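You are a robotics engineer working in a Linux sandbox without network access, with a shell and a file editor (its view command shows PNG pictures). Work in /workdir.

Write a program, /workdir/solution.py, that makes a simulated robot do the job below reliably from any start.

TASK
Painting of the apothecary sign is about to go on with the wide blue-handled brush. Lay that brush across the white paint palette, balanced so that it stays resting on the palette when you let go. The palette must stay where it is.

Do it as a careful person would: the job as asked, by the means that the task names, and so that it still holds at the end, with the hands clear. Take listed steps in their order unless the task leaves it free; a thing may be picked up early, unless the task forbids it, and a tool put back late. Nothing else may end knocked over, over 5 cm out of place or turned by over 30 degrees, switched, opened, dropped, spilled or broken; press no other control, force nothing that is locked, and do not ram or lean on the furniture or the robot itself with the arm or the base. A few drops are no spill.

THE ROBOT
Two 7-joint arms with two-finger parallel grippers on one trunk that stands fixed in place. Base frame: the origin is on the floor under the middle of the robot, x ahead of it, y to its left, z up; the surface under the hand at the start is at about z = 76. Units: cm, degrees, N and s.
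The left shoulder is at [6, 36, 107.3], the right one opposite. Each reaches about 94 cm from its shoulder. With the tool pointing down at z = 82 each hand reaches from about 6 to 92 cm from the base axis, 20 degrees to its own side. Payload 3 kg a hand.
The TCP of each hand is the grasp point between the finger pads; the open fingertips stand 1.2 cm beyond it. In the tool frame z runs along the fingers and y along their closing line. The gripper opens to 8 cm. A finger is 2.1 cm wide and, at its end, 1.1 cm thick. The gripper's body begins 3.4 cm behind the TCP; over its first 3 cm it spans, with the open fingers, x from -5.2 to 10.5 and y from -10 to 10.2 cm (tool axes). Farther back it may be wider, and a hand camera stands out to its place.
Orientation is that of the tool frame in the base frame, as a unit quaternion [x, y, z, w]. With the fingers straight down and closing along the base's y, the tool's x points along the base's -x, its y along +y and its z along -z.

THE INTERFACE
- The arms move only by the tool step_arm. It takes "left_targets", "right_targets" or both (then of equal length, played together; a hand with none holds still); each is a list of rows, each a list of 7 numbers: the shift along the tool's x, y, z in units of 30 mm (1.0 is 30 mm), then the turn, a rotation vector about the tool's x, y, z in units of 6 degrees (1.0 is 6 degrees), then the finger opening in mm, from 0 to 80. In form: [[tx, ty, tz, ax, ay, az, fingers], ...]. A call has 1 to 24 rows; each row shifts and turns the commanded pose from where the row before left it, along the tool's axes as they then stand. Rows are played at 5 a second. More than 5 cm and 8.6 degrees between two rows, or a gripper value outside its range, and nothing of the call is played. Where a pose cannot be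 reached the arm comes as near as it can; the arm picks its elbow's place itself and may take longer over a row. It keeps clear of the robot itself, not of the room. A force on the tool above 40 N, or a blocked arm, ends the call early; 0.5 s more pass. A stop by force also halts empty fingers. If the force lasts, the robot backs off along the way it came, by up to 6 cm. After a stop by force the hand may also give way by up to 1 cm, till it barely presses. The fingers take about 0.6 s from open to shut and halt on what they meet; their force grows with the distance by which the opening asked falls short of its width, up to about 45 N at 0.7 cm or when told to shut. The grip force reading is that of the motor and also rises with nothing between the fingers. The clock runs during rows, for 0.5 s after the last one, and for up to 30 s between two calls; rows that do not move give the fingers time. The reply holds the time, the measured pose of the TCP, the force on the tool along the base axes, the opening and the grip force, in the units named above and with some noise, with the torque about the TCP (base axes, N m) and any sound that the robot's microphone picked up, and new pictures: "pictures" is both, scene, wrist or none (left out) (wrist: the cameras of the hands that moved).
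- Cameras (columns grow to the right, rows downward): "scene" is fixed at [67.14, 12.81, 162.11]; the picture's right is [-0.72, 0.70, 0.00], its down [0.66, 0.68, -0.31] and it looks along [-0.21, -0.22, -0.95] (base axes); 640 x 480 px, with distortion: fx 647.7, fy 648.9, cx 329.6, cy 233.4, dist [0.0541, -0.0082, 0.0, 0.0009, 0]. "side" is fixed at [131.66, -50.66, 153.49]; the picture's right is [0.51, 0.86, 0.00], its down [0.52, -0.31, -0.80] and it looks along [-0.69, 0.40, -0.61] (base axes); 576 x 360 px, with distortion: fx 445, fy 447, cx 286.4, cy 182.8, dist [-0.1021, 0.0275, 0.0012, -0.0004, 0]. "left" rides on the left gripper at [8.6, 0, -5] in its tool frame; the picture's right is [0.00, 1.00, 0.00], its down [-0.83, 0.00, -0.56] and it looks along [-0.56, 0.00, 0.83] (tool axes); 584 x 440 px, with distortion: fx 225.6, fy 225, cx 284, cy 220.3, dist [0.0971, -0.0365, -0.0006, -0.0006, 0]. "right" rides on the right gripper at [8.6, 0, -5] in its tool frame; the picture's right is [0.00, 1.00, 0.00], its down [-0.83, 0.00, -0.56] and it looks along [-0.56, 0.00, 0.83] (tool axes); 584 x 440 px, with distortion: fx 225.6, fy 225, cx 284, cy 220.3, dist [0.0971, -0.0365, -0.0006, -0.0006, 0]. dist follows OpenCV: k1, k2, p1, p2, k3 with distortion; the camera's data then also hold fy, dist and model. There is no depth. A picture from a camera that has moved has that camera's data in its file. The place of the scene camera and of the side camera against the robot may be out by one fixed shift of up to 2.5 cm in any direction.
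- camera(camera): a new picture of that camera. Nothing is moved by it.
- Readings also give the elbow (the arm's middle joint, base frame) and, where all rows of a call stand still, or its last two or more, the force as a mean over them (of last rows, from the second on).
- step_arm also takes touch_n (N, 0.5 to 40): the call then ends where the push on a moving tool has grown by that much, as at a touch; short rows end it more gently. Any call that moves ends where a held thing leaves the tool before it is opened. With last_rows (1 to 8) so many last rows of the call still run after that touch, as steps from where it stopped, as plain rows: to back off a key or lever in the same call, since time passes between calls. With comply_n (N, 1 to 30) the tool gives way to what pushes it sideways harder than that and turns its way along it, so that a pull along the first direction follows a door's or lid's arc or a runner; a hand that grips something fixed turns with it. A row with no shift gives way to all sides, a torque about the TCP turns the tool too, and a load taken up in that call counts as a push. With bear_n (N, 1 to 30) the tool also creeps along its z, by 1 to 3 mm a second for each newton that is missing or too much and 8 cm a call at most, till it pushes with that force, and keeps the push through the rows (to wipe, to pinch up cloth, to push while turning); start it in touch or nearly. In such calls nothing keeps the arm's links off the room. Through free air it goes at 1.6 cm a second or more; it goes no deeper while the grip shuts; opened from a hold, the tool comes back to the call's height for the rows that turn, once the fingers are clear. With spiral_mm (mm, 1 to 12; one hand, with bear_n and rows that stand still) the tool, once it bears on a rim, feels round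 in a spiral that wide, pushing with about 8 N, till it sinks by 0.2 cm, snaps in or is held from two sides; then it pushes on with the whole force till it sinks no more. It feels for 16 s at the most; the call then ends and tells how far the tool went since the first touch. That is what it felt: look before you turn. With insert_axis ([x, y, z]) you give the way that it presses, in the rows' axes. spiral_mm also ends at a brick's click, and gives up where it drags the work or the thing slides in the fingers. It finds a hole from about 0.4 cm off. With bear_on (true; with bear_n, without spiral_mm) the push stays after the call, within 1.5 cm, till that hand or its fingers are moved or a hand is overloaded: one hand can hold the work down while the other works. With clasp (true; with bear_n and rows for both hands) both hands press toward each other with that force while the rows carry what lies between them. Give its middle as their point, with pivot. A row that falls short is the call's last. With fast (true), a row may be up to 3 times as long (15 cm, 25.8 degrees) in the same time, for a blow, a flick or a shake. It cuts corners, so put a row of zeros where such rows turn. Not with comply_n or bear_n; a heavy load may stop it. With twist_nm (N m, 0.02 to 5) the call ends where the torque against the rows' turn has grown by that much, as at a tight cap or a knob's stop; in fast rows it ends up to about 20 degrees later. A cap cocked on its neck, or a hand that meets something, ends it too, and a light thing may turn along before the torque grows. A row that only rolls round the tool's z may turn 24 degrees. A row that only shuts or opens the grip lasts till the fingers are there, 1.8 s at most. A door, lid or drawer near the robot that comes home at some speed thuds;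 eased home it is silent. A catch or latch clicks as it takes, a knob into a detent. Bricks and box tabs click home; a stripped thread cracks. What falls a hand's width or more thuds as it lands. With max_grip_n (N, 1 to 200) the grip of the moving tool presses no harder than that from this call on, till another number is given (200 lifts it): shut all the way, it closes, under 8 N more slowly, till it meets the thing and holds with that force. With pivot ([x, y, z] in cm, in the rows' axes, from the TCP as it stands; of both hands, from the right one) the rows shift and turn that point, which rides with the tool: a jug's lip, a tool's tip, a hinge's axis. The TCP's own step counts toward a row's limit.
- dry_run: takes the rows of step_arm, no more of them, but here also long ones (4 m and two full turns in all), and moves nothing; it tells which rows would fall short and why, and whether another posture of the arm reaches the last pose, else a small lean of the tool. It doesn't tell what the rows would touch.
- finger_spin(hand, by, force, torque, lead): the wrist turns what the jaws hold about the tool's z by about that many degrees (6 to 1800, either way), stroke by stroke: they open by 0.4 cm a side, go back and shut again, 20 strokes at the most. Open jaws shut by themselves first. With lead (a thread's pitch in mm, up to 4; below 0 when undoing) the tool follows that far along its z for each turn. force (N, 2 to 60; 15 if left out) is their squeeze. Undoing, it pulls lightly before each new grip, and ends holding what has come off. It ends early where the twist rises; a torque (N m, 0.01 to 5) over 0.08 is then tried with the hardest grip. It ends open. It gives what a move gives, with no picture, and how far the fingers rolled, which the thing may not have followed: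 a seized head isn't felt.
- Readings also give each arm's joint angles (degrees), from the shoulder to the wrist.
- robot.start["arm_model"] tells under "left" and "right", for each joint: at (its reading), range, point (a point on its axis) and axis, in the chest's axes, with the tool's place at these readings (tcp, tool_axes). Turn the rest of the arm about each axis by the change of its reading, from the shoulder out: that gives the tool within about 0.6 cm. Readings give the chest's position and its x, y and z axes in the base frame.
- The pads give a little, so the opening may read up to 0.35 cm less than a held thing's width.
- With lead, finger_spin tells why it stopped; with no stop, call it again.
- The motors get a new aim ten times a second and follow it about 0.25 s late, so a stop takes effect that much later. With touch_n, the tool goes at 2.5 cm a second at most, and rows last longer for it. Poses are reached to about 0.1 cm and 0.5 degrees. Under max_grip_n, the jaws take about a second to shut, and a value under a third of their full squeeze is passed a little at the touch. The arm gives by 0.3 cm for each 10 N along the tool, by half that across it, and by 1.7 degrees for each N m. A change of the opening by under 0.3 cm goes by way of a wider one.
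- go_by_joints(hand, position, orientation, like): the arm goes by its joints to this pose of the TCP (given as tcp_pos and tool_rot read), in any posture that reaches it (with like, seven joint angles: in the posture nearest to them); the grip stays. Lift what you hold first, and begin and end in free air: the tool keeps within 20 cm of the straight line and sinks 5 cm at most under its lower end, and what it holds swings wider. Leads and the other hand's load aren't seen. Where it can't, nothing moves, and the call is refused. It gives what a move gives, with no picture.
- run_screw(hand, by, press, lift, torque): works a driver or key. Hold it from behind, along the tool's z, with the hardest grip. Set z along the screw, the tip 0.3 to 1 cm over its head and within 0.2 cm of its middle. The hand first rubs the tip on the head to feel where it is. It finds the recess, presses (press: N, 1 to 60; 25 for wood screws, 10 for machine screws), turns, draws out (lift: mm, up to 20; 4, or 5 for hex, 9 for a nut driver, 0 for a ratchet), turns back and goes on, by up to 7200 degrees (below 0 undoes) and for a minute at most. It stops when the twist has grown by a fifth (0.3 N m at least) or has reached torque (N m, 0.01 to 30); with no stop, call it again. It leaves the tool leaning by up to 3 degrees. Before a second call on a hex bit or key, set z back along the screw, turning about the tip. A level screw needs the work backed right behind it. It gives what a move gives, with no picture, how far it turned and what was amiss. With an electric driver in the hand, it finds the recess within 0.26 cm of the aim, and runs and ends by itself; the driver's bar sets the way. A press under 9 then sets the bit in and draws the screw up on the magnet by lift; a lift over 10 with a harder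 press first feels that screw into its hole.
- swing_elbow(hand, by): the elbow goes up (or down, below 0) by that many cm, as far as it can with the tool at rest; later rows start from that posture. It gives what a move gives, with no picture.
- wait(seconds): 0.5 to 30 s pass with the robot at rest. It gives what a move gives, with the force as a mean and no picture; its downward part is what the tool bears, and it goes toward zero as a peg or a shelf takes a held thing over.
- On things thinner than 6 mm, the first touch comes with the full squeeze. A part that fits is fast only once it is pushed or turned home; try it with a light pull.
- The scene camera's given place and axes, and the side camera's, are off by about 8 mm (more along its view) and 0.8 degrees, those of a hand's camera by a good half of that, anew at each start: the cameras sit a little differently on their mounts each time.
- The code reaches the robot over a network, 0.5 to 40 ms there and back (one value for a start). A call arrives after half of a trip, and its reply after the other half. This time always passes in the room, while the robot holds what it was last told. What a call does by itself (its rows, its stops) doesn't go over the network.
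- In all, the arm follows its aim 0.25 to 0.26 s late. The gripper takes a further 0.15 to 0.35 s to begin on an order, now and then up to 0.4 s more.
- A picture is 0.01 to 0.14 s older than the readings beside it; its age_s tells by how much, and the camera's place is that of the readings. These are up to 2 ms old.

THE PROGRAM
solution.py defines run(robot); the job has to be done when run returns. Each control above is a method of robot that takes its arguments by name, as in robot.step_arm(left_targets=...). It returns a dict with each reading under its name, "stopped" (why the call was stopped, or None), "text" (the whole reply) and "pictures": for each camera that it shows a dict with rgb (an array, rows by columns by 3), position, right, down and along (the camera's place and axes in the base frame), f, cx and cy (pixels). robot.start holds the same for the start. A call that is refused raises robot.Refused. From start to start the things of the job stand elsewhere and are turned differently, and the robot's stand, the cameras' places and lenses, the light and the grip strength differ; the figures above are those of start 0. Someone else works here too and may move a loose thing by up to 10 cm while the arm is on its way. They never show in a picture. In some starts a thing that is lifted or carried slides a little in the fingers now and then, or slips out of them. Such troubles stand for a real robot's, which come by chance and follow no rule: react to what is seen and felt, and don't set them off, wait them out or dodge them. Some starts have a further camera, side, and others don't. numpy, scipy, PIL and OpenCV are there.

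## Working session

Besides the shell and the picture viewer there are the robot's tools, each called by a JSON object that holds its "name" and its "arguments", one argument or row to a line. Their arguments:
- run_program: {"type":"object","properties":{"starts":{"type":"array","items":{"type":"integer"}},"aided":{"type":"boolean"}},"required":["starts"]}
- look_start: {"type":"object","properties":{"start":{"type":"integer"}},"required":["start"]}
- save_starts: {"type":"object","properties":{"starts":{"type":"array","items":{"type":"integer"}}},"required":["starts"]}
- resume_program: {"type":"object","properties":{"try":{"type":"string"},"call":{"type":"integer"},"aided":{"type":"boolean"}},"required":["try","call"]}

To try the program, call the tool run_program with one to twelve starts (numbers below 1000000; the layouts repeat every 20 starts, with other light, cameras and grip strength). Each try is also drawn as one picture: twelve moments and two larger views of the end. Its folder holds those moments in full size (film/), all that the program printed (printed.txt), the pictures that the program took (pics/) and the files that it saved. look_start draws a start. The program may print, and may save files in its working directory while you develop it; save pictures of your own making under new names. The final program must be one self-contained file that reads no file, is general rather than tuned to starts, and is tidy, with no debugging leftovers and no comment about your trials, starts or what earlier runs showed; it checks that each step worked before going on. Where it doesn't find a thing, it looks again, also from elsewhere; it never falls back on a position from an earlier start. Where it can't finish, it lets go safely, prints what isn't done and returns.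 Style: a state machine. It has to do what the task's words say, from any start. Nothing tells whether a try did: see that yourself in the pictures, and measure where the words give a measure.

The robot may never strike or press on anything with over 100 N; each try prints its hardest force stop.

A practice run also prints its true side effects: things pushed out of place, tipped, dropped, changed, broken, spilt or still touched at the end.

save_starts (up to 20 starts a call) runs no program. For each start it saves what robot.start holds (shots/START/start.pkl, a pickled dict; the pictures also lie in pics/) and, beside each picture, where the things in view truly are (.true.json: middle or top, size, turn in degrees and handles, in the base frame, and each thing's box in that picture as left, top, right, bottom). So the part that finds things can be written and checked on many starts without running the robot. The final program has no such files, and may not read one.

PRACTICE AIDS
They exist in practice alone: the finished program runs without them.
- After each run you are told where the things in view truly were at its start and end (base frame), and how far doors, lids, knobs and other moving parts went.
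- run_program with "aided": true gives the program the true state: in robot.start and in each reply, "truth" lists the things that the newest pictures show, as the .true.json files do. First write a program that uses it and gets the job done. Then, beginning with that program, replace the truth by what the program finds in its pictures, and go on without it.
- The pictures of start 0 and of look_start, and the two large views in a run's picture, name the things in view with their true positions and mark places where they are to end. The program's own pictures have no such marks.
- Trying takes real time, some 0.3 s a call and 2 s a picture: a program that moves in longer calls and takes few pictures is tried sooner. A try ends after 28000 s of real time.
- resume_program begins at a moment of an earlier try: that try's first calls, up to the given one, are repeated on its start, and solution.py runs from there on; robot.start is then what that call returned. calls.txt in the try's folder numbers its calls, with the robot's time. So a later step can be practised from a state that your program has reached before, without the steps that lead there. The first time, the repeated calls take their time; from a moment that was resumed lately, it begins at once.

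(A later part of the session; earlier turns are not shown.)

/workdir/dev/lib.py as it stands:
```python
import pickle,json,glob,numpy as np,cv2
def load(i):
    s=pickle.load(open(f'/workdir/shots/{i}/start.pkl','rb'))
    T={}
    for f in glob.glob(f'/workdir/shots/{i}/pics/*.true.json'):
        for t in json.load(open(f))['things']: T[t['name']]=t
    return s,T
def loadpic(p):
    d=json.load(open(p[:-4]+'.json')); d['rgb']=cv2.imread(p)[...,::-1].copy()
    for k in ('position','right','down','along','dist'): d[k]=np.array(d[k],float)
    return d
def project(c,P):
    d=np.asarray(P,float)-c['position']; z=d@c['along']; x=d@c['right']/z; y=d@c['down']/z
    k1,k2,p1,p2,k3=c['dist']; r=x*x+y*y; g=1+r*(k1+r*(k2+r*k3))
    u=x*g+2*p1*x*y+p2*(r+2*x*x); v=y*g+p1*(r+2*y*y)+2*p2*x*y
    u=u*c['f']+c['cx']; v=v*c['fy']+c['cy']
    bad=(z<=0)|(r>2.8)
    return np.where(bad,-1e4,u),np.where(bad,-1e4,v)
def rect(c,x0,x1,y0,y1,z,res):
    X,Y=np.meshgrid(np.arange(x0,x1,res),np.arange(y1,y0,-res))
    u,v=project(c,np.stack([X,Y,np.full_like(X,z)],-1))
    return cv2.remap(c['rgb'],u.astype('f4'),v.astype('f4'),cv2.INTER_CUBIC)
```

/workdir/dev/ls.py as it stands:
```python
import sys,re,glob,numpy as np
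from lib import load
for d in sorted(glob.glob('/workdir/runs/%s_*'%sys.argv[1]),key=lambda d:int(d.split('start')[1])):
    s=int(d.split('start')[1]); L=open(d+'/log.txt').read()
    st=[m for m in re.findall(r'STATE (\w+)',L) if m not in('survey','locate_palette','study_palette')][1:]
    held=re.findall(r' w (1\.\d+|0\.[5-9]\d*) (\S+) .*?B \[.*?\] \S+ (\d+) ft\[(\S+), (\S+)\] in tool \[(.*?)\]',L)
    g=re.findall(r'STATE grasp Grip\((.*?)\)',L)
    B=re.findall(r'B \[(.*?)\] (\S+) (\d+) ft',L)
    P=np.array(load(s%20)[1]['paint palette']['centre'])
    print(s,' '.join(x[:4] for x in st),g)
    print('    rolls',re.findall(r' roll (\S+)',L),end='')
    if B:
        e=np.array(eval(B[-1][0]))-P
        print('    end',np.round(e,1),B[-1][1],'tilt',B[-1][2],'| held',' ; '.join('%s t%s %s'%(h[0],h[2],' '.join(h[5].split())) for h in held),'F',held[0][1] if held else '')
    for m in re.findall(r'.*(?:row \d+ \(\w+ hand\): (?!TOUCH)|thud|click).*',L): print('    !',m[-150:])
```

```bash
cd /workdir; ls; ls runs | tail -20; python3 dev/ls.py 012; wc -l dev/*.py
```

```text
__pycache__
dev
pics
runs
shots
solution.py
start0
009_start46
009_start47
009_start48
009_start49
009_start50
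009_start52
009_start53
009_start54
010_start43
010_start44
010_start48
010_start54
011_start55
011_start56
011_start57
011_start61
012_start55
012_start56
012_start57
012_start61
55 aim reac gras lift carr line lowe chec aim reac gras lift carr line lowe chec aim chan aim chan aim chan aim chan aim chan aim chan aim chan aim chan aim chan aim chan aim chan aim chan let_ ['-2.00 l0 b-0', '-3.00 l0 b-28']
    rolls ['1', '34.63', '34.63', '30.82', '30.82']    end [0.5 0.  1.3] 141.0 tilt 36 | held 1.29 t0 2. -0. 0.8 ; 1.29 t0 2. -0. 0.7 ; 1.29 t0 2. 0. 0.7 ; 1.29 t0 1.9 0. 0.7 ; 1.26 t36 2.7 -0. 0.7 ; 1.26 t36 2.6 0. 0.7 ; 1.26 t36 2.7 -0. 0.7 ; 1.26 t8 2.6 -0. 0.7 F 22.2
56 aim reac retr aim aim reac gras lift carr line lowe chec aim reac gras lift carr line lowe chec fini ['-2.00 l0 b-0', '-2.00 l0 b-28']
    rolls ['1', '35.84', '35.84', '3.52']    end [ 0.3 -0.1  1.3] 130.0 tilt 1 | held 1.24 t2 2.3 -0. 0.8 ; 1.24 t2 2.3 0. 0.8 ; 1.24 t2 2.3 -0. 0.8 ; 1.24 t2 2.4 -0. 0.8 ; 1.28 t35 2.2 0. 0.7 ; 1.28 t35 2.1 -0. 0.8 ; 1.28 t35 2.2 -0. 0.8 ; 1.28 t7 2.2 -0. 0.7 F 40.5
57 aim reac retr aim aim reac gras lift carr line lowe chec fini ['-2.00 l0 b-0']
    rolls ['-1', '-2.08']    end [0.7 0.4 1.3] 129.0 tilt 2 | held 1.23 t0 2.3 0. 0.7 ; 1.23 t0 2.2 0. 0.7 ; 1.23 t1 2.2 -0. 0.7 ; 1.23 t0 2.3 -0. 0.7 F 40.4
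61 aim reac gras lift carr line lowe chec fini ['-3.00 l15 b-0']
    rolls ['1', '4.56']    end [0.4 0.5 1.3] -37.0 tilt 0 | held 1.27 t0 2.7 0. 1.7 ; 1.27 t1 2.7 -0. 1.6 ; 1.26 t2 2.6 0. 1.8 ; 1.25 t2 2.6 0. 1.8 F 23.0
   222 dev/arms.py
    24 dev/clut.py
   548 dev/control.py
   548 dev/control_v1.py
     8 dev/ed.py
    11 dev/hook_roll.py
   435 dev/job.py
    22 dev/lib.py
    49 dev/logtail.py
    15 dev/ls.py
    15 dev/m1.py
    10 dev/m2.py
     7 dev/m3.py
    11 dev/m4.py
    27 dev/m5.py
    23 dev/motion.py
    13 dev/r1.py
    14 dev/r2.py
    15 dev/reach2.py
    11 dev/rl.py
     9 dev/summ.py
    13 dev/t1.py
   382 dev/vision.py
   351 dev/vision_v1.py
  2783 total
```

```bash
cd /workdir; cat dev/job.py
```

```text
# ---------------------------------------------------------------- planning

GRIPS = [(station, 0.0) for station in (-1.0, -2.0, -3.0, -4.0)] + [(-3.0, lean) for lean in (3, 6, 9, 12, 15)]
MOST_BANK = 28.0
BRUSH_ENDS = [(-10.5, 0.0), (-9.5, 0.0), (-8.5, 0.0), (-7.5, 0.0)] + [
    (station, side) for station in (7.5, 9.0, 10.5) for side in (-1.25, 0.0, 1.25)]
BRUSH_WHOLE = BRUSH_ENDS + [(station, side) for station in (-6, -3, 0, 3, 6) for side in (-3.0, 0.0, 3.0)]
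FINGERTIPS = [(station, side) for station in (-1.0, 0.0, 1.0) for side in (-3.2, -2.2, 2.2, 3.2)]


def rests_on_palette(palette, clearance):
    """Ways to lay the brush over the palette's middle with its ends free, as (cost, brush)."""
    middle = palette.middle + BRUSH_RADIUS * UP
    rests = []
    for yaw in palette.yaw + np.arange(0, 360, 4):
        skew = abs(wrap(yaw - palette.yaw, 180)) / 90
        for along, aside in product((-1.0, -0.5, 0.0, 0.5), (-0.6, 0.0, 0.6)):
            brush = Brush(middle + along * direction(yaw) + aside * direction(yaw + 90), yaw)
            crowding = clearance.crowding(brush.plane(BRUSH_ENDS), 1.8)
            rests.append((8 * crowding + 2 * skew + 0.6 * abs(along) + abs(aside), brush))
    return rests


def rests_on_table(near, clearance, arm):
    """Ways to put the brush on bare table, well within an arm's reach, as (cost, brush)."""
    rests = []
    for x, y, yaw in product(range(-18, 19, 3), range(-18, 19, 3), range(0, 360, 30)):
        brush = Brush(at_height(near[:2] + [x, y], TABLE_Z + BRUSH_RADIUS), yaw)
        if arm.spare_reach(Pose(brush.middle, yaw)) > 8:
            rests.append((20 * clearance.crowding(brush.plane(BRUSH_WHOLE), 4.0) + np.hypot(x, y) / 10, brush))
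    return rests


def strain(arm, pose, roll_needed):
    """A cost for coming near the limits of reach and wrist; infinite beyond them."""
    reach, roll = arm.spare_reach(pose), arm.spare_roll(pose)
    if reach < 0.4 or roll < roll_needed:
        return np.inf
    return 2 * max(0.0, 1.3 - reach) + max(0.0, 20 - roll) / 20


def best_rest(arm, grip, rests):
    """The cheapest of the rests that the arm reaches with this grip, as (cost, brush)."""
    best, yaw = (np.inf, None), arm.pose.yaw
    for cost, brush in sorted(rests, key=lambda rest: rest[0]):
        if cost >= best[0]:
            break
        cost += strain(arm, grip.laying(brush), 6.0) + abs(wrap(brush.yaw - yaw)) / 360
        if cost < best[0]:
            best = (cost, brush)
    return best


def ranked_grips(arm, brush, roll, clearance, rests):
    """The grips by which the arm can take the brush, first those that suit a rest best."""
    grips = [Grip(station, lean, -np.clip(roll, -MOST_BANK, MOST_BANK)) for station, lean in GRIPS]
    costs = []
    for grip in grips:
        cost = (grip.station + 2) ** 2 / 4 + grip.lean / 8 + strain(arm, grip.picking(brush), -np.inf)
        cost += 3 * clearance.crowding(brush.plane(np.add(FINGERTIPS, [grip.station, 0])), 1.2)
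        costs.append(cost + min(best_rest(arm, grip, rests)[0], 30.0))
    return [grips[i] for i in np.argsort(costs) if np.isfinite(costs[i])]


class HeldBrush:
    """Follows the brush in the fingers by comparing hand pictures with the first."""

    def __init__(self, picture, hand, seen):
        self.picture, self.hand, self.seen = picture, hand, seen

    def update(self, grip, picture):
        """The grip as the picture shows it; unchanged if the handle can't be made out."""
        seen = track_brush(dict(self.picture, rgb=picture["rgb"]), self.seen)
        return grip if seen is None else replace(grip, station=seen.local(self.hand)[0])


# ----------------------------------------------------------- state machine

class GiveUp(Exception):
    pass


class Job:
    """Each state is a method that does one step, checks it and returns the next state."""

    VISITS = 14             # to any one state, before giving up

    def __init__(self, robot):
        self.robot = robot
        readings = {}
        self.arms = [Arm(robot, side, readings) for side in ("left", "right")]
        self.layer = None           # the arm that lays the brush on the palette
        self.arm = None             # the arm at work
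        self.palette = None
        self.round_palette = None   # the room round the palette
        self.brush = None           # as it was last seen lying
        self.round_brush = None     # the room round that place
        self.grip = None
        self.held = None
        self.rest = None            # where the brush is to be set down
        self.shunned = []           # yaws of rests that didn't work
        self.roll = 0.0             # of the brush about its axis, where that is known
        self.failures = 0           # of picks in a row
        self.visits = Counter()

    def run(self):
        state = self.survey
        try:
            while state is not None:
                self.visits[state.__name__] += 1
                if self.visits[state.__name__] > self.VISITS:
                    raise GiveUp(f"the step '{state.__name__}' keeps failing")
                state = state()
        except (GiveUp, self.robot.Refused) as reason:
            self.let_go()
            print(f"Not done: the brush is not known to rest on the palette; {reason}.")

    # Helpers

    def other(self, arm):
        return self.arms[1 - self.arms.index(arm)]

    def holding(self):
        return self.arm.opening == SHUT and HANDLE_GRIP[0] < self.arm.width < HANDLE_GRIP[1]

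    def fixed_pictures(self):
        for name in ("scene", "side"):
            if name in self.robot.start["pictures"]:
                yield self.robot.camera(camera=name)["pictures"][name]

    def views(self):
        """Ever more thorough looks at the table."""
        yield from self.fixed_pictures()
        for arm in self.arms:
            arm.park()
        yield from self.fixed_pictures()
        for arm in sorted(self.arms, key=lambda a: a is not self.arm):
            outward = np.sign(arm.shoulder[1])
            for x, y, yaw in ((58, 5, 180), (72, 8, 180), (42, 5, 180), (60, 5, 180 + 90 * outward)):
                if arm.travel(Pose(np.array([x, y * outward, HIGH_Z - 4]), yaw), look=True):
                    yield arm.picture
            arm.park()

    def search(self, detect, name):
        for picture in self.views():
            found = detect(picture)
            if found is not None:
                return found
        raise GiveUp(f"the {name} can't be found")

    def locate_palette(self):
        self.palette = self.search(lambda p: find_palette(p, TABLE_MIDDLE, TABLE_RADIUS), "palette")

    def locate_brush(self):
        z = TABLE_Z + BRUSH_RADIUS
        sighting = self.search(lambda p: sight_brush(p, TABLE_MIDDLE, TABLE_RADIUS, z, 0.15), "brush")
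        self.brush = fit_brush([sighting], z)[0]

    def look_from_aside(self):
        """Take a hand picture of the brush from high up and to one side; False if the arm can't."""
        arm, brush = self.arm, self.brush
        arm.opening = WIDE
        spot = brush.plane([12 - CAMERA_OFFSET, np.copysign(9.0, brush.local(arm.shoulder)[1])])
        return arm.travel(arm.within_reach(Pose(at_height(spot, VIEW_Z), brush.yaw)), look=True)

    def palette_rests(self):
        return [(cost, brush) for cost, brush in rests_on_palette(self.palette, self.round_palette)
                if all(abs(wrap(brush.yaw - yaw)) > 6 for yaw in self.shunned)]

    def table_rests(self):
        return rests_on_table(self.brush.middle, self.round_brush, self.layer)

    def plan_rest(self, rests):
        """Choose where to set the held brush down; gives the hand's pose there, or None."""
        self.grip = self.held.update(self.grip, self.arm.picture)
        self.rest = best_rest(self.arm, self.grip, rests)[1]
        return None if self.rest is None else self.grip.laying(self.rest)

    def lower_by_touch(self, z, force=2.5):
        """Sink to a height unless something is felt first; tells whether it was."""
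        return bool(self.arm.move(self.arm.pose.at(z), step=0.08, touch_n=force))

    def back_off(self):
        """Open the fingers a little and draw the hand straight up."""
        self.arm.set_fingers(max(AJAR, self.arm.opening))
        self.arm.move(self.arm.pose.at(max(CARRY_Z, self.arm.position[2])), step=1.5)

    def release(self):
        """Let go of the brush; a banked hand first makes room for its lower finger."""
        arm = self.arm
        if abs(arm.pose.bank) > 5:
            arm.move(arm.pose.shifted(0.25 * UP))
        self.back_off()
        self.roll = 0.0

    def put_on_table(self):
        """Set the held brush down on bare table, or failing that where it is, and let go."""
        arm = self.arm
        arm.move(arm.pose.at(max(CARRY_Z, arm.position[2])), look=True)
        pose = self.plan_rest(self.table_rests())
        if pose is not None:
            arm.travel(pose.at(CARRY_Z))
        if self.holding() and not arm.move(arm.pose.with_fingertips_at(TABLE_Z + 1.8), step=0.3, touch_n=3.0):
            self.lower_by_touch(arm.position[2] - 2.5)
        self.release()

    def let_go(self):
        """End safely: put down what is held and take the hand away."""
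        if self.arm is None:
            return
        try:
            if self.holding():
                self.put_on_table()
            else:
                self.back_off()
            self.arm.park()
        except self.robot.Refused as reason:
            print(f"The hand could not be withdrawn: {reason}")

    # States

    def survey(self):
        """Find palette and brush roughly and pick the arm that is nearer to the palette."""
        self.locate_palette()
        self.layer = self.arm = min(self.arms, key=lambda arm: gap(arm.shoulder, self.palette.middle))
        self.other(self.arm).park()
        self.locate_brush()
        return self.study_palette

    def study_palette(self):
        """Measure the palette and the room round it with the hand camera."""
        arm = self.arm
        outward = heading(self.palette.middle - arm.shoulder)
        spot = at_height(self.palette.middle, VIEW_Z + 2) - 4 * direction(outward)
        if not arm.travel(arm.within_reach(Pose(spot, outward + 180)), look=True):
            raise GiveUp("the hand can't get above the palette")
        palette = find_palette(arm.picture, self.palette.middle, 14)
        if palette is None:
            return self.survey
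        shift, self.palette = gap(palette.middle, self.palette.middle), palette
        if shift > 5:
            return self.study_palette
        height = arm.picture["position"][2] - palette.middle[2]
        arm.camera_setback += (height - height / palette.scale) / arm.picture["along"][2]
        self.palette = find_palette(arm.picture, palette.middle, 3) or palette
        self.round_palette = Clearance(arm.picture, palette.middle, 24, lambda xy: self.palette.inset(xy) > -1.6)
        return self.aim

    def find_brush(self):
        self.locate_brush()
        return self.aim

    def aim(self):
        """Measure the brush from two places, plan the grip and hover over it."""
        arm, z = self.arm, TABLE_Z + BRUSH_RADIUS
        if not self.look_from_aside():
            return self.change_hands
        high = arm.picture
        first = sight_brush(high, self.brush.middle, 14, z, yaw=self.brush.yaw)
        if first is None:
            return self.find_brush
        expected, brush = self.brush, fit_brush([first], z)[0]
        self.brush = brush
        if gap(brush.middle, expected.middle) > 4.5:
            return self.aim

        arm.nudge(arm.within_reach(Pose(at_height(brush.point(2.0), CARRY_Z + 1), brush.yaw)), look=True)
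        second = sight_brush(arm.picture, brush.middle, 12, z, yaw=brush.yaw)
        brush = second and lying_brush([first, second])
        if brush is None:
            return self.aim
        self.brush = brush

        self.round_brush = Clearance(high, brush.middle, 30, lambda xy: brush.covers(xy, 1.2))
        rests = self.palette_rests() if arm is self.layer else self.table_rests()
        grips = ranked_grips(arm, brush, self.roll, self.round_brush, rests)
        for grip in grips[max(0, self.failures - 1):] + grips:
            pose = grip.picking(brush)
            route = arm.route(pose.shifted(4 * UP), pose)
            if route is not None and abs(route[0].yaw - arm.pose.yaw) < 90:
                self.grip, arm.opening = grip, NARROW
                arm.move(route[0])
                return self.reach_down
        return self.change_hands

    def change_hands(self):
        """The brush is out of this arm's reach, or is due to the other: let that take over."""
        self.arm.park()
        self.arm = self.other(self.arm)
        return self.aim

    def reach_down(self):
        """Come down round the handle, see that it is still there and centre the fingers on it."""
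        arm = self.arm
        by_feel = self.failures >= 2
        z = self.grip.picking(self.brush).position[2]
        if arm.move(arm.pose.at(z + 0.6), step=0.3, touch_n=3.0) or self.lower_by_touch(z - 0.8 * by_feel):
            z = arm.position[2] + FINGER_CLEARANCE
            arm.move(arm.pose.at(z))
        seen = track_brush(arm.look(), self.brush)
        if seen is None:
            return self.grasp if by_feel else self.retry
        station, aside = seen.local(arm.position)
        if abs(station - self.grip.station) > 1.5 or abs(aside) > 1.3 or abs(seen.yaw - self.brush.yaw) > 12:
            return self.retry
        too_low = 0.0 if by_feel else max(0.0, z - arm.position[2])
        if abs(aside) > 0.15 or too_low > 0.07:
            arm.move(arm.pose.shifted(too_low * UP - aside * direction(seen.yaw + 90)))
        return self.grasp

    def grasp(self):
        """Close on the handle and note how it sits in the fingers."""
        arm = self.arm
        arm.set_fingers(SHUT, look=True)
        if not self.holding():
            return self.retry
        self.held = HeldBrush(arm.picture, arm.position, track_brush(arm.picture, self.brush) or self.brush)
        return self.lift

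    def retry(self):
        self.failures += 1
        self.back_off()
        return self.aim

    def lift(self):
        arm = self.arm
        arm.move(arm.pose.at(max(CARRY_Z, arm.position[2] + 4)), step=1.2, look=True)
        if not self.holding():
            self.failures += 1
            return self.recover
        self.failures = 0
        return self.carry if arm is self.layer else self.set_aside

    def set_aside(self):
        """Put the brush down, for the laying arm to take it up afresh."""
        self.put_on_table()
        return self.recover

    def recover(self):
        """The brush has left the fingers: get clear and look for it."""
        arm, z = self.arm, TABLE_Z + BRUSH_RADIUS
        self.roll = 0.0
        self.back_off()
        arm.opening = WIDE
        arm.move(arm.pose.at(max(VIEW_Z, arm.position[2])), look=True)
        sighting = sight_brush(arm.picture, arm.position, 15, z, yaw=arm.pose.yaw)
        if sighting is None:
            self.locate_brush()
        else:
            self.brush = fit_brush([sighting], z)[0]
        return self.aim if arm is self.layer else self.change_hands

    def carry(self):
        """Bring the brush beside the palette, where it doesn't hide it, and measure that again."""
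        arm = self.arm
        pose = self.plan_rest(self.palette_rests())
        if pose is None:
            return self.set_aside
        aside = np.copysign(6.5, self.rest.local(arm.shoulder)[1]) * direction(pose.yaw + 90)
        route = arm.route(replace(pose, bank=0.0).shifted(aside).at(CARRY_Z), pose)
        if route is None:
            self.shunned.append(self.rest.yaw)
            return self.carry
        stopped = arm.move(route[0], step=2.5, look=True)
        if not self.holding():
            return self.recover
        if stopped:
            return self.lift
        planned = self.palette
        self.palette = find_palette(arm.picture, planned.middle, 4, 0.45)
        if self.palette is None:
            self.locate_palette()
            return self.lift
        moved = gap(self.palette.middle, planned.middle) > 2 or abs(wrap(self.palette.yaw - planned.yaw, 180)) > 8
        return self.carry if moved else self.line_up

    def line_up(self):
        """Bring the brush close over its place."""
        arm = self.arm
        pose = self.plan_rest([rest for rest in self.palette_rests() if abs(wrap(rest[1].yaw - self.rest.yaw)) < 20])
        if pose is None:
            return self.carry
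        arm.nudge(pose.at(max(arm.position[2], pose.position[2] + 1.2)), step=2.0)
        if self.holding():
            arm.nudge(pose.at(pose.position[2] + 1.2), step=0.5, touch_n=3.0, look=True)
        if not self.holding():
            return self.recover
        grip = self.held.update(self.grip, arm.picture)
        return self.line_up if abs(grip.station - self.grip.station) > 0.4 else self.lower

    def lower(self):
        """Set the brush down by touch and let go."""
        arm = self.arm
        z = self.grip.laying(self.rest).position[2]
        touched = self.lower_by_touch(z - 0.8)
        if touched and self.holding() and arm.position[2] > z + 0.4:
            touched = self.lower_by_touch(z - 0.8)
        if not self.holding():
            return self.recover
        if not touched:
            return self.lift
        self.release()
        self.brush = self.rest
        return self.check

    def check(self):
        """See from aside and from one end that the brush lies level and flat over the palette's middle."""
        arm, z = self.arm, self.rest.middle[2]
        self.look_from_aside()
        first = sight_brush(arm.picture, self.brush.middle, 8, z, yaw=self.brush.yaw)
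        palette = find_palette(arm.picture, self.palette.middle, 4, 0.45) or self.palette
        if gap(palette.middle, self.palette.middle) > 2:
            raise GiveUp("the palette has shifted")
        station, lean = (10.0, 0.0) if self.brush.local(arm.shoulder)[0] > 0 else (-4.0, 30.0)
        arm.nudge(arm.within_reach(Pose(at_height(self.brush.point(station), CARRY_Z + 3), self.brush.yaw, lean)),
                  look=True)
        second = sight_brush(arm.picture, self.brush.middle, 8, z, yaw=self.brush.yaw)
        if first is None or second is None:
            return self.recover
        self.brush = fit_brush([second], z)[0]
        if palette.inset(fit_brush([first], z)[0].middle) < 2.0 or abs(fit_brush([first, second])[0].pitch) > 4:
            self.shunned.append(self.rest.yaw)
            return self.aim
        if second.tuft is not None and abs(second.roll()) > 20 and self.visits["check"] <= 3:
            self.roll = second.roll()
            return self.aim
        return self.finish

    def finish(self):
        self.arm.park()
        print("Done: the brush rests across the palette.")


def run(robot):
    Job(robot).run()
```

```bash
cd /workdir; cat dev/arms.py
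```

```text
# -------------------------------------------------------------------- arms

FINGERS_DOWN = Rotation.from_euler("x", 180, degrees=True)
FINGERTIP_CORNER = np.array([1.05, 1.75, 1.2])      # in the tool frame, while the handle is held
FINGER_CLEARANCE = 0.2      # kept between the fingertips and what the brush lies on
PAD_THICKNESS = 0.85
CAMERA_OFFSET = 8.6         # hand camera from the TCP, along the tool's x
WIDE, NARROW, AJAR, SHUT = 80, 42, 24, 0            # finger openings in mm
HANDLE_GRIP = (0.7, 1.9)    # finger gap that means the handle is held

CARRY_Z = TABLE_Z + 8.5
VIEW_Z = TABLE_Z + 20.0
HIGH_Z = TABLE_Z + 30.0
TABLE_MIDDLE = (62.0, 0.0)
TABLE_RADIUS = 35.0


@dataclass
class Pose:
    """A hand with its fingers down."""
    position: np.ndarray
    yaw: float              # heading of the camera's side of the hand
    lean: float = 0.0       # fingers tipped toward that side
    bank: float = 0.0       # fingers tipped to the left of it

    @property
    def angles(self):
        return np.array([self.yaw, self.lean, self.bank])

    @property
    def rotation(self):
        return Rotation.from_euler("ZXY", [self.yaw, self.bank, -self.lean], degrees=True) * FINGERS_DOWN

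    def at(self, z):
        return replace(self, position=at_height(self.position, z))

    def shifted(self, offset):
        return replace(self, position=self.position + offset)

    def with_fingertips_at(self, z):
        return self.at(z + np.abs(self.rotation.as_matrix()[2]) @ FINGERTIP_CORNER)


@dataclass
class Grip:
    """How the brush sits in the hand, with the camera over its bristle end."""
    station: float          # where the pads are on the brush
    lean: float             # of the hand while the brush is level
    bank: float = 0.0       # of the hand for the brush to settle on its flat side

    def picking(self, brush):
        """The hand's pose for taking the brush as it lies."""
        pose = Pose(brush.point(self.station), brush.yaw, self.lean + brush.pitch)
        return pose.with_fingertips_at(pose.position[2] - BRUSH_RADIUS + FINGER_CLEARANCE)

    def laying(self, rest):
        """The hand's pose for setting the brush down."""
        pose = Pose(rest.point(self.station), rest.yaw, self.lean, self.bank)
        return pose.with_fingertips_at(pose.position[2] - BRUSH_RADIUS + FINGER_CLEARANCE)


class Arm:
    def __init__(self, robot, side, readings):
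        self.robot, self.side, self.readings = robot, side, readings
        self.opening = WIDE
        self.camera_setback = 0.0   # how much farther back the hand camera sits than it says
        self.camera_drifts = []     # measures of how much farther to its left
        model = robot.start["arm_model"][side]
        joints, tool_z = np.array(model["point"]), np.array(model["tool_axes"][2])
        self.shoulder = robot.start["chest position"] + joints[1] @ np.array(robot.start["chest axes"])
        self.length = np.linalg.norm(joints[3] - joints[1]) + np.linalg.norm(joints[5] - joints[3])
        hand = model["tcp"] - joints[5]
        self.hand_length = hand @ tool_z
        self.hand_offset = np.linalg.norm(hand - self.hand_length * tool_z)
        self.roll_sense = np.sign(np.dot(model["axis"][6], tool_z))
        self.roll_range = model["range"][6]
        self.note(robot.start)

    @property
    def position(self):
        return np.array(self.readings[self.side + "_tcp_pos"])

    @property
    def rotation(self):
        return Rotation.from_quat(self.readings[self.side + "_tool_rot"])

    @property
    def width(self):
        return self.readings[self.side + "_width"]

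    @property
    def picture(self):
        """The newest picture of the hand camera, its place corrected."""
        picture = self.readings["pictures"][self.side]
        error = self.camera_setback * picture["along"] + np.median(self.camera_drifts or [0.0]) * picture["right"]
        return dict(picture, position=picture["position"] - error)

    @property
    def pose(self):
        """The measured pose, its yaw counted on as the wrist is wound."""
        yaw, bank, pitch = (self.rotation * FINGERS_DOWN.inv()).as_euler("ZXY", degrees=True)
        wound = self.yaw_for_roll(self.position, self.readings[self.side + "_joint angles"][6])
        return Pose(self.position, wound + wrap(yaw - wound), -pitch, bank)

    def note(self, reply):
        """Take in a reply; a picture of the open fingers also helps to calibrate the camera."""
        self.readings.update(reply)
        if self.side in reply["pictures"] and self.width > 0.095 * WIDE:
            self.camera_drifts.append(self.fingers_off_centre(reply["pictures"][self.side]))

    def fingers_off_centre(self, picture):
        """Where the fingers' middle appears along the tool's y, by the seams of their dark pads."""
        grey = picture["rgb"].astype(np.float32).mean(2)
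        outward = self.width / 2 + PAD_THICKNESS + np.arange(-1.2, 1.2, 0.04)
        y, z = np.meshgrid(outward, np.linspace(-0.2, 0.6, 9))
        seams = []
        for side in (-1, 1):
            face = np.dstack([np.full_like(y, FINGERTIP_CORNER[0]), side * y, z])
            u, v = project(picture, self.position + face @ self.rotation.as_matrix().T)
            profile = np.log(cv2.remap(grey, u.astype(np.float32), v.astype(np.float32), cv2.INTER_LINEAR) + 10).mean(0)
            seams.append(side * outward[2 + np.argmax(profile[4:] - profile[:-4])])
        return np.mean(seams)

    def yaw_for_roll(self, position, roll):
        return heading(position - self.shoulder) + 180 - self.roll_sense * roll

    def spare_roll(self, pose):
        """Degrees left to the wrist's nearer stop, with the elbow up."""
        off_middle = wrap(pose.yaw - self.yaw_for_roll(pose.position, np.mean(self.roll_range)))
        return np.ptp(self.roll_range) / 2 - abs(off_middle)

    def spare_reach(self, pose):
        """How much farther the arm could stretch at this pose."""
        fingers = pose.rotation.apply(UP)
        span = pose.position - self.hand_length * fingers - self.shoulder
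        along = span @ fingers
        return self.length - np.hypot(along, np.linalg.norm(span - along * fingers) - self.hand_offset)

    def within_reach(self, pose):
        """The pose, drawn toward the shoulder if need be."""
        inward = -direction(heading(pose.position - self.shoulder))
        return pose.shifted(max(0.0, 1.5 - self.spare_reach(pose)) * inward)

    def rows(self, poses, step, turn):
        """Rows that go straight from the present pose through the given ones."""
        rows, start = [], self.pose
        for goal in poses:
            travel, turning = goal.position - start.position, goal.angles - start.angles
            count = int(max(np.linalg.norm(travel) / step, np.abs(turning).sum() / turn)) + 1
            path = [Pose(start.position + share * travel, *(start.angles + share * turning))
                    for share in np.linspace(0, 1, count + 1)]
            for before, after in zip(path, path[1:]):
                to_tool = before.rotation.inv()
                shift = to_tool.apply(after.position - before.position) / 3.0
                twist = (to_tool * after.rotation).as_rotvec(degrees=True) / 6.0
                rows.append([*shift.tolist(), *twist.tolist(), self.opening])
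            start = goal
        return rows

    def route(self, *poses):
        """The poses, their yaws wound so that the arm can pass through them, or None."""
        middle = self.yaw_for_roll(poses[-1].position, np.mean(self.roll_range))
        off_middle = wrap(poses[-1].yaw - middle)
        for last in (middle + off_middle, middle + off_middle - np.copysign(360, off_middle)):
            wound = [replace(pose, yaw=last + wrap(pose.yaw - last)) for pose in poses]
            try:
                reply = self.robot.dry_run(**{self.side + "_targets": self.rows(wound, 15.0, 30.0)[:24]})
            except self.robot.Refused:
                continue
            if "fall short" not in reply["text"]:
                return wound
        return None

    def play(self, rows, look, **options):
        """Play rows; tells why they were stopped, or None."""
        for first in range(0, len(rows), 24):
            last = first + 24 >= len(rows)
            reply = self.robot.step_arm(**{self.side + "_targets": rows[first:first + 24]},
                                        pictures="wrist" if look and last else "none", **options)
            self.note(reply)
            if reply["stopped"]:
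                if look and not last:
                    self.look()
                return reply["stopped"]
        return None

    def pause(self, count):
        return [[0.0] * 6 + [self.opening]] * count

    def move(self, *poses, look=False, step=3.5, **options):
        return self.play(self.rows(poses, step, 8.0) + self.pause(2), look, **options)

    def nudge(self, pose, **options):
        """Move to a nearby pose without winding the wrist round."""
        yaw = self.pose.yaw
        return self.move(replace(pose, yaw=yaw + wrap(pose.yaw - yaw)), **options)

    def travel(self, pose, look=False):
        """Rise, cross over and come down to a pose; False if the arm can't."""
        z = max(pose.position[2], min(self.position[2], VIEW_Z))
        if self.position[2] < z - 1:
            self.move(self.pose.at(z))
        route = self.route(pose.at(z), pose)
        return route is not None and not self.move(*route, look=look)

    def set_fingers(self, opening, look=False):
        self.opening = opening
        self.play(self.pause(3), look)

    def look(self):
        self.note(self.robot.camera(camera=self.side))
        return self.picture

    def park(self):
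        """Go high up and out to the arm's own side."""
        spot = self.shoulder + [38.0, np.sign(self.shoulder[1]) * 6.0, 0.0]
        if gap(self.position, spot) > 3:
            self.travel(Pose(at_height(spot, HIGH_Z), 180.0))
```

```bash
cd /workdir; cat dev/vision.py
```

```text
"""Lay the wide blue-handled brush across the white paint palette.

A state machine: survey the table, study the palette, pick the brush up by its
handle, carry it over, lower it by touch, let go and check how it rests.
Lengths are in cm and angles in degrees, in the base frame unless noted.
"""
from collections import Counter
from dataclasses import dataclass, replace
from itertools import product

import cv2
import numpy as np
from scipy.optimize import least_squares, minimize
from scipy.spatial.transform import Rotation

TABLE_Z = 76.0

# The brush; stations along it count from its middle toward the bristles.
BRUSH_HALF = 10.5
BRUSH_RADIUS = 0.7
COLLAR = 0.95               # where the blue handle meets the ferrule
COLLAR_RADIUS = 0.62
BRISTLES = 9.25             # middle of the tuft
BRISTLES_HALF_WIDTH = 1.25
HANDLE_LENGTH = BRUSH_HALF + COLLAR

# The palette: a rounded rectangle with two rows of three wells.
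PALETTE_HALF = np.array([6.22, 4.08])
PALETTE_HEIGHT = 1.2
WELL_RADIUS = 1.75
WELLS = [(a, b) for a in (-4.15, 0.0, 4.15) for b in (-1.88, 1.88)]

UP = np.array([0.0, 0.0, 1.0])


# ---------------------------------------------------------------- geometry

def wrap(angle, period=360.0):
    return (angle + period / 2) % period - period / 2


def heading(vector):
    return float(np.degrees(np.arctan2(vector[1], vector[0])))


def direction(yaw, pitch=0.0):
    yaw, pitch = np.radians([yaw, pitch])
    return np.array([np.cos(yaw) * np.cos(pitch), np.sin(yaw) * np.cos(pitch), np.sin(pitch)])


def turned(points, yaw):
    """Plane points turned about the origin."""
    c, s = direction(yaw)[:2]
    return np.asarray(points, float) @ np.array([[c, s], [-s, c]])


def at_height(point, z):
    return np.array([point[0], point[1], z], float)


def gap(a, b):
    """Distance between two points as seen from above."""
    return float(np.hypot(a[0] - b[0], a[1] - b[1]))


@dataclass
class Brush:
    middle: np.ndarray
    yaw: float              # from the handle toward the bristles
    pitch: float = 0.0      # positive with the bristles up

    def point(self, station):
        return self.middle + station * direction(self.yaw, self.pitch)

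    def local(self, points):
        """Plane points as (station, offset to the brush's left)."""
        return turned(np.asarray(points)[..., :2] - self.middle[:2], -self.yaw)

    def plane(self, local):
        return self.middle[:2] + turned(local, self.yaw)

    def covers(self, points, margin):
        """Whether plane points lie under the brush or within a margin of it."""
        station, aside = np.moveaxis(self.local(points), -1, 0)
        half_width = np.where(station > COLLAR, BRISTLES_HALF_WIDTH, BRUSH_RADIUS)
        return (np.abs(station) < BRUSH_HALF + margin) & (np.abs(aside) < half_width + margin)


@dataclass
class Palette:
    middle: np.ndarray      # of its top face
    yaw: float              # of its long side
    scale: float            # its size as seen over its true size

    def inset(self, points):
        """How far plane points lie inside the rim (negative outside)."""
        local = turned(np.asarray(points)[..., :2] - self.middle[:2], -self.yaw)
        return np.min(PALETTE_HALF - np.abs(local), axis=-1)


# ------------------------------------------------------------------ vision

def project(picture, points):
    """Pixel columns and rows of points; far outside the picture where unseen."""
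    offset = np.asarray(points, float) - picture["position"]
    depth = np.maximum(offset @ picture["along"], 1e-3)
    x, y = offset @ picture["right"] / depth, offset @ picture["down"] / depth
    r2 = np.minimum(x * x + y * y, 10.0)
    k1, k2, p1, p2, k3 = picture.get("dist", (0.0,) * 5)
    gain = 1 + r2 * (k1 + r2 * (k2 + r2 * k3))
    u = (x * gain + 2 * p1 * x * y + p2 * (r2 + 2 * x * x)) * picture["f"] + picture["cx"]
    v = (y * gain + p1 * (r2 + 2 * y * y) + 2 * p2 * x * y) * picture.get("fy", picture["f"]) + picture["cy"]
    rows, columns = picture["rgb"].shape[:2]
    seen = r2 < 1.3 * (rows ** 2 + columns ** 2) / (2 * picture["f"]) ** 2
    return np.where(seen, u, -1e3), np.where(seen, v, -1e3)


def table_colour(picture):
    """The colour of the table: the bluish grey that fills most of every picture."""
    small = cv2.resize(picture["rgb"], None, fx=0.125, fy=0.125, interpolation=cv2.INTER_AREA)
    pixels = small.reshape(-1, 3).astype(np.float32) + 1
    grey = (pixels.min(1) > 0.6 * pixels.max(1)) & (pixels.max(1) > 50)
    if grey.any():
        pixels = pixels[grey]
    blueness = pixels[:, 2] / pixels[:, 0]
    low, high = np.percentile(blueness, [45, 80])
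    pixels = pixels[(blueness >= low) & (blueness <= high)]
    return pixels.mean(0)


class TopView:
    """A picture redrawn on a level plane, in colours relative to the table's."""

    def __init__(self, picture, centre, half, z, cell):
        self.eye = np.asarray(picture["position"], float)
        self.z, self.cell = z, cell
        self.origin = np.asarray(centre[:2], float) - half
        steps = np.arange(int(2 * half / cell) + 1) * cell
        self.xy = np.stack(np.meshgrid(self.origin[0] + steps, self.origin[1] + steps), axis=-1)
        u, v = project(picture, np.dstack([self.xy, np.full(self.xy.shape[:2], z)]))
        rows, columns = picture["rgb"].shape[:2]
        self.valid = (u >= 0) & (u <= columns - 1) & (v >= 0) & (v <= rows - 1)
        smooth = cv2.GaussianBlur(picture["rgb"].astype(np.float32), (0, 0), 0.6)
        self.rgb = cv2.remap(smooth / table_colour(picture), u.astype(np.float32), v.astype(np.float32),
                             cv2.INTER_LINEAR, borderMode=cv2.BORDER_REPLICATE)

    def sample(self, layer, points):
        """Values of a layer of this view at plane points; zero outside it."""
        points = np.asarray(points, float)
        cells = ((points[..., :2] - self.origin) / self.cell).astype(np.float32).reshape(1, -1, 2)
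        values = cv2.remap(layer.astype(np.float32, copy=False), cells, None, cv2.INTER_LINEAR)
        return values.reshape(points.shape[:-1] + layer.shape[2:])

    def gradient(self, blur):
        """Per channel, the relative change of brightness per cm along x and y."""
        level = np.log(cv2.GaussianBlur(self.rgb, (0, 0), blur / self.cell) + 0.25)
        inner = cv2.erode(self.valid.astype(np.uint8), np.ones((7, 7), np.uint8))[..., None]
        scale = inner / np.float32(8 * self.cell)
        return cv2.Sobel(level, cv2.CV_32F, 1, 0) * scale, cv2.Sobel(level, cv2.CV_32F, 0, 1) * scale


@dataclass
class Sighting:
    """Marks on the brush, given as points on their lines of sight."""
    eye: np.ndarray
    tip: np.ndarray
    collar: np.ndarray
    tuft: np.ndarray | None     # all its points

    def roll(self):
        """How far the brush's left edge is tipped up; seen endwise, that slants the tuft."""
        yaw = heading(self.collar - self.tip)
        station, aside = turned(self.tuft[:, :2], -yaw).T
        slant = np.polyfit(aside, station, 1)[0]
        sight = self.tuft.mean(0) - self.eye
        along, across = turned(sight[:2], -yaw) / -sight[2]
        return float(np.degrees(np.arctan(slant / (along - slant * across))))

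    def misses(self, brush):
        """Offsets of a supposed brush from the lines of sight, across and along it."""
        axis = direction(brush.yaw, brush.pitch)
        outward = self.eye - brush.middle - ((self.eye - brush.middle) @ axis) * axis
        outward /= np.linalg.norm(outward)
        across = np.cross(axis, outward)
        bristles = None if self.tuft is None else self.tuft.mean(0)
        misses = []
        for seen, station, radius, trust in ((self.tip, -BRUSH_HALF, 0.0, 0.4),
                                             (self.collar, COLLAR, COLLAR_RADIUS, 1.0),
                                             (bristles, BRISTLES, 0.2, 1.0)):
            if seen is not None:
                sight = (seen - self.eye) / np.linalg.norm(seen - self.eye)
                miss = np.cross(brush.point(station) + radius * outward - self.eye, sight)
                misses += [miss @ np.cross(sight, across), trust * (miss @ across)]
        return np.array(misses)


def blue_bars(view, least_blue, shortest):
    """The long, slender blue patches of a view, as (thin end, thick end)."""
    red, green, blue = np.moveaxis(view.rgb, 2, 0)
    mask = view.valid & (blue - red > least_blue) & (blue > 1.12 * red) & (green > red)
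    count, labels, stats, _ = cv2.connectedComponentsWithStats(mask.astype(np.uint8))
    for label in range(1, count):
        if not 2.5 < stats[label, cv2.CC_STAT_AREA] * view.cell ** 2 < 45.0:
            continue
        points = view.xy[labels == label]
        centre = points.mean(0)
        axis, normal = np.linalg.svd(points - centre, full_matrices=False)[2]
        along, across = (points - centre) @ axis, (points - centre) @ normal
        core = along[np.abs(across) < 0.2]
        if len(core) > 20 and shortest < np.ptp(core) < 18.0 and across.std() < min(0.9, 0.13 * np.ptp(core)):
            ends = centre + core.min() * axis, centre + core.max() * axis
            yield ends if core.max() < -core.min() else ends[::-1]


def find_tuft(view, tip, collar):
    """The points of the tan tuft of bristles that this handle points at, or None."""
    red, green, blue = np.moveaxis(view.rgb, 2, 0)
    local = turned(view.xy - collar, -heading(collar - tip)) * HANDLE_LENGTH / gap(tip, collar)
    window = (np.abs(local[..., 0] + COLLAR - BRISTLES) < 4.5) & (np.abs(local[..., 1]) < 2.4)
    tan = window & view.valid & (red - blue > 0.16) & (red > 1.2 * blue) & (green > 1.08 * blue) & (red > green)
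    count, labels, stats, _ = cv2.connectedComponentsWithStats(tan.astype(np.uint8))
    if count < 2:
        return None
    tuft = labels == 1 + np.argmax(stats[1:, cv2.CC_STAT_AREA])
    rim = cv2.dilate(tuft.astype(np.uint8), np.ones((3, 3), np.uint8)).astype(bool)
    if not 2.5 < tuft.sum() * view.cell ** 2 < 14.0 or not view.valid[rim].all():
        return None
    return np.c_[view.xy[tuft], np.full(tuft.sum(), view.z)]


def sight_brush(picture, near, radius, z, cell=0.1, yaw=None):
    """The brush in a picture, or None.

    It is known by its bristles or, should they be out of view, by its expected yaw.
    """
    view = TopView(picture, near, radius + BRUSH_HALF + 2, z, cell)
    by_yaw = None
    for least_blue in (0.07, 0.13):
        for thin, thick in blue_bars(view, least_blue, 8.0):
            beyond = 0.03 * (thick - thin)
            if view.sample(view.valid, [thin - beyond, thick + beyond]).min() < 0.9:
                continue
            for tip, collar in ((thin, thick), (thick, thin)):
                sighting = Sighting(view.eye, at_height(tip, z), at_height(collar, z), find_tuft(view, tip, collar))
                if sighting.tuft is not None:
                    return sighting
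                if by_yaw is None and yaw is not None and abs(wrap(heading(collar - tip) - yaw)) < 30:
                    by_yaw = sighting
    return by_yaw


def track_brush(picture, expected):
    """From close by, where the far end fades, the brush by its collar alone, or None.

    It keeps the height and pitch of the expected brush.
    """
    z = expected.point(COLLAR)[2] + COLLAR_RADIUS
    view = TopView(picture, expected.middle, 8, z, 0.05)
    for least_blue in (0.07, 0.04, 0.13):
        for ends in blue_bars(view, least_blue, 3.0):
            back, collar = sorted(ends, key=lambda end: expected.local(end)[0])
            yaw = expected.yaw + wrap(heading(collar - back) - expected.yaw)
            if abs(yaw - expected.yaw) < 25 and abs(expected.local(collar)[1]) < 3:
                middle = collar - COLLAR * direction(yaw)[:2]
                return Brush(at_height(middle, expected.middle[2]), yaw, expected.pitch)
    return None


def fit_brush(sightings, z=None):
    """The brush that explains the sightings best, and its worst miss.

    With z it is taken to lie level at that height.
    """
    last = sightings[-1]

    def brush(v):
        return Brush(v[:3], v[3], v[4]) if z is None else Brush(at_height(v, z), v[3])

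    guess = np.array([*last.collar, heading(last.collar - last.tip), 0.0])
    fit = least_squares(lambda v: np.concatenate([s.misses(brush(v)) for s in sightings]), guess)
    return brush(fit.x), float(np.abs(fit.fun).max())


def lying_brush(sightings):
    """The brush by sightings from two places, or None if they don't agree.

    Where they put it level on the table or on the palette, it takes that known height.
    """
    brush, miss = fit_brush(sightings)
    if miss > 0.5:
        return None
    for z in (TABLE_Z + BRUSH_RADIUS, TABLE_Z + PALETTE_HEIGHT + BRUSH_RADIUS):
        if abs(brush.pitch) < 2.5 and -0.8 < brush.middle[2] - z < 0.4:
            return fit_brush(sightings[-1:], z)[0]
    return brush


def palette_contours():
    """Points on the rim and round the wells, and the angles of their normals."""
    points, normals = [], []
    for side, (reach, span) in enumerate([PALETTE_HALF, PALETTE_HALF[::-1]] * 2):
        offsets = np.arange(0.8 - span, span - 0.7, 0.2)
        points.append(turned(np.c_[np.full_like(offsets, reach), offsets], 90 * side))
        normals.append(np.full_like(offsets, np.radians(90 * side)))
    angles = np.linspace(0, 2 * np.pi, 36, endpoint=False)
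    for well in WELLS:
        points.append(well + WELL_RADIUS * np.c_[np.cos(angles), np.sin(angles)])
        normals.append(angles)
    return np.vstack(points), np.concatenate(normals)


def edge_field(view, blur):
    """Edge directions as doubled angles, so that faint and strong edges count alike."""
    gx, gy = view.gradient(blur)
    strength = (gx * gx + gy * gy).mean(2) + 0.12 ** 2
    return np.dstack([(gx * gx - gy * gy).mean(2) / strength, (2 * gx * gy).mean(2) / strength])


def is_white(view, palette):
    """Whether the flat between the wells is colourless and no darker than the table."""
    spots = [(a, b) for a in (-5.7, -2.07, 2.07, 5.7) for b in (-3.5, 0.0, 3.5)]
    colours = view.sample(view.rgb, palette.middle[:2] + turned(spots, palette.yaw))
    return np.count_nonzero((colours.min(1) > 0.8) & (colours.min(1) > 0.8 * colours.max(1))) >= 4


def find_palette(picture, near, radius, least_match=0.52):
    """The palette in a picture, by the edges of its rim and wells, or None."""
    z = TABLE_Z + PALETTE_HEIGHT
    points, normals = palette_contours()

    def pattern(yaw):
        doubled = 2 * (normals + np.radians(yaw))
        return np.c_[np.cos(doubled), np.sin(doubled)] / len(normals)

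    coarse = TopView(picture, near, radius + 8, z, 0.2)
    field = edge_field(coarse, 0.22)
    size = int(np.linalg.norm(PALETTE_HALF) / coarse.cell) + 1
    best = (-1.0, None)
    for yaw in range(0, 180, 4):
        cells = np.rint(turned(points, yaw) / coarse.cell).astype(int) + size
        kernel = np.zeros((2 * size + 1, 2 * size + 1, 2), np.float32)
        np.add.at(kernel, (cells[:, 1], cells[:, 0]), pattern(yaw))
        _, score, _, (column, row) = cv2.minMaxLoc(cv2.matchTemplate(field, kernel, cv2.TM_CCORR))
        if score > best[0]:
            best = (score, [*coarse.xy[row + size, column + size], yaw, 1.0])

    fine = TopView(picture, best[1], 10, z, 0.1)
    field = edge_field(fine, 0.13)

    def mismatch(v):
        return -np.sum(fine.sample(field, v[:2] + v[3] * turned(points, v[2])) * pattern(v[2]))

    fits = []
    for scale in (0.95, 1.0, 1.05):
        start = np.array(best[1]) * [1, 1, 1, scale]
        simplex = np.vstack([start, start + np.diag([0.2, 0.2, 2.0, 0.02])])
        fits.append(minimize(mismatch, start, method="Nelder-Mead",
                             options={"initial_simplex": simplex, "xatol": 0.01, "fatol": 1e-3}))
    fit = min(fits, key=lambda f: f.fun)
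    palette = Palette(at_height(fit.x, z), wrap(fit.x[2], 180), fit.x[3])
    if -fit.fun < least_match or abs(palette.scale - 1) > 0.12 or not is_white(fine, palette):
        return None
    return palette


class Clearance:
    """How far each spot of the table is from the nearest thing on it."""

    def __init__(self, picture, centre, half, left_out):
        self.view = view = TopView(picture, centre, half, TABLE_Z + 0.8, 0.1)
        edges = np.hypot(*view.gradient(0.15)).max(2) > 0.4
        coloured = view.rgb.min(2) + 0.1 < 0.7 * (view.rgb.max(2) + 0.1)
        clutter = (edges | coloured | ~view.valid) & ~left_out(view.xy)
        _, labels, stats, _ = cv2.connectedComponentsWithStats(clutter.astype(np.uint8))
        extent = np.hypot(stats[:, cv2.CC_STAT_WIDTH], stats[:, cv2.CC_STAT_HEIGHT]) * view.cell
        free = (labels == 0) | (extent[labels] < 3.2)       # specks of paint are no obstacle
        self.distance = cv2.distanceTransform(free.astype(np.uint8), cv2.DIST_L2, 5) * view.cell

    def crowding(self, points, wanted):
        """0 where all points have the wanted room, rising to 1 as they lose it."""
        lack = np.clip(1 - self.view.sample(self.distance, points) / wanted, 0, 1) ** 2
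        return float(lack.max() + lack.mean()) / 2
```

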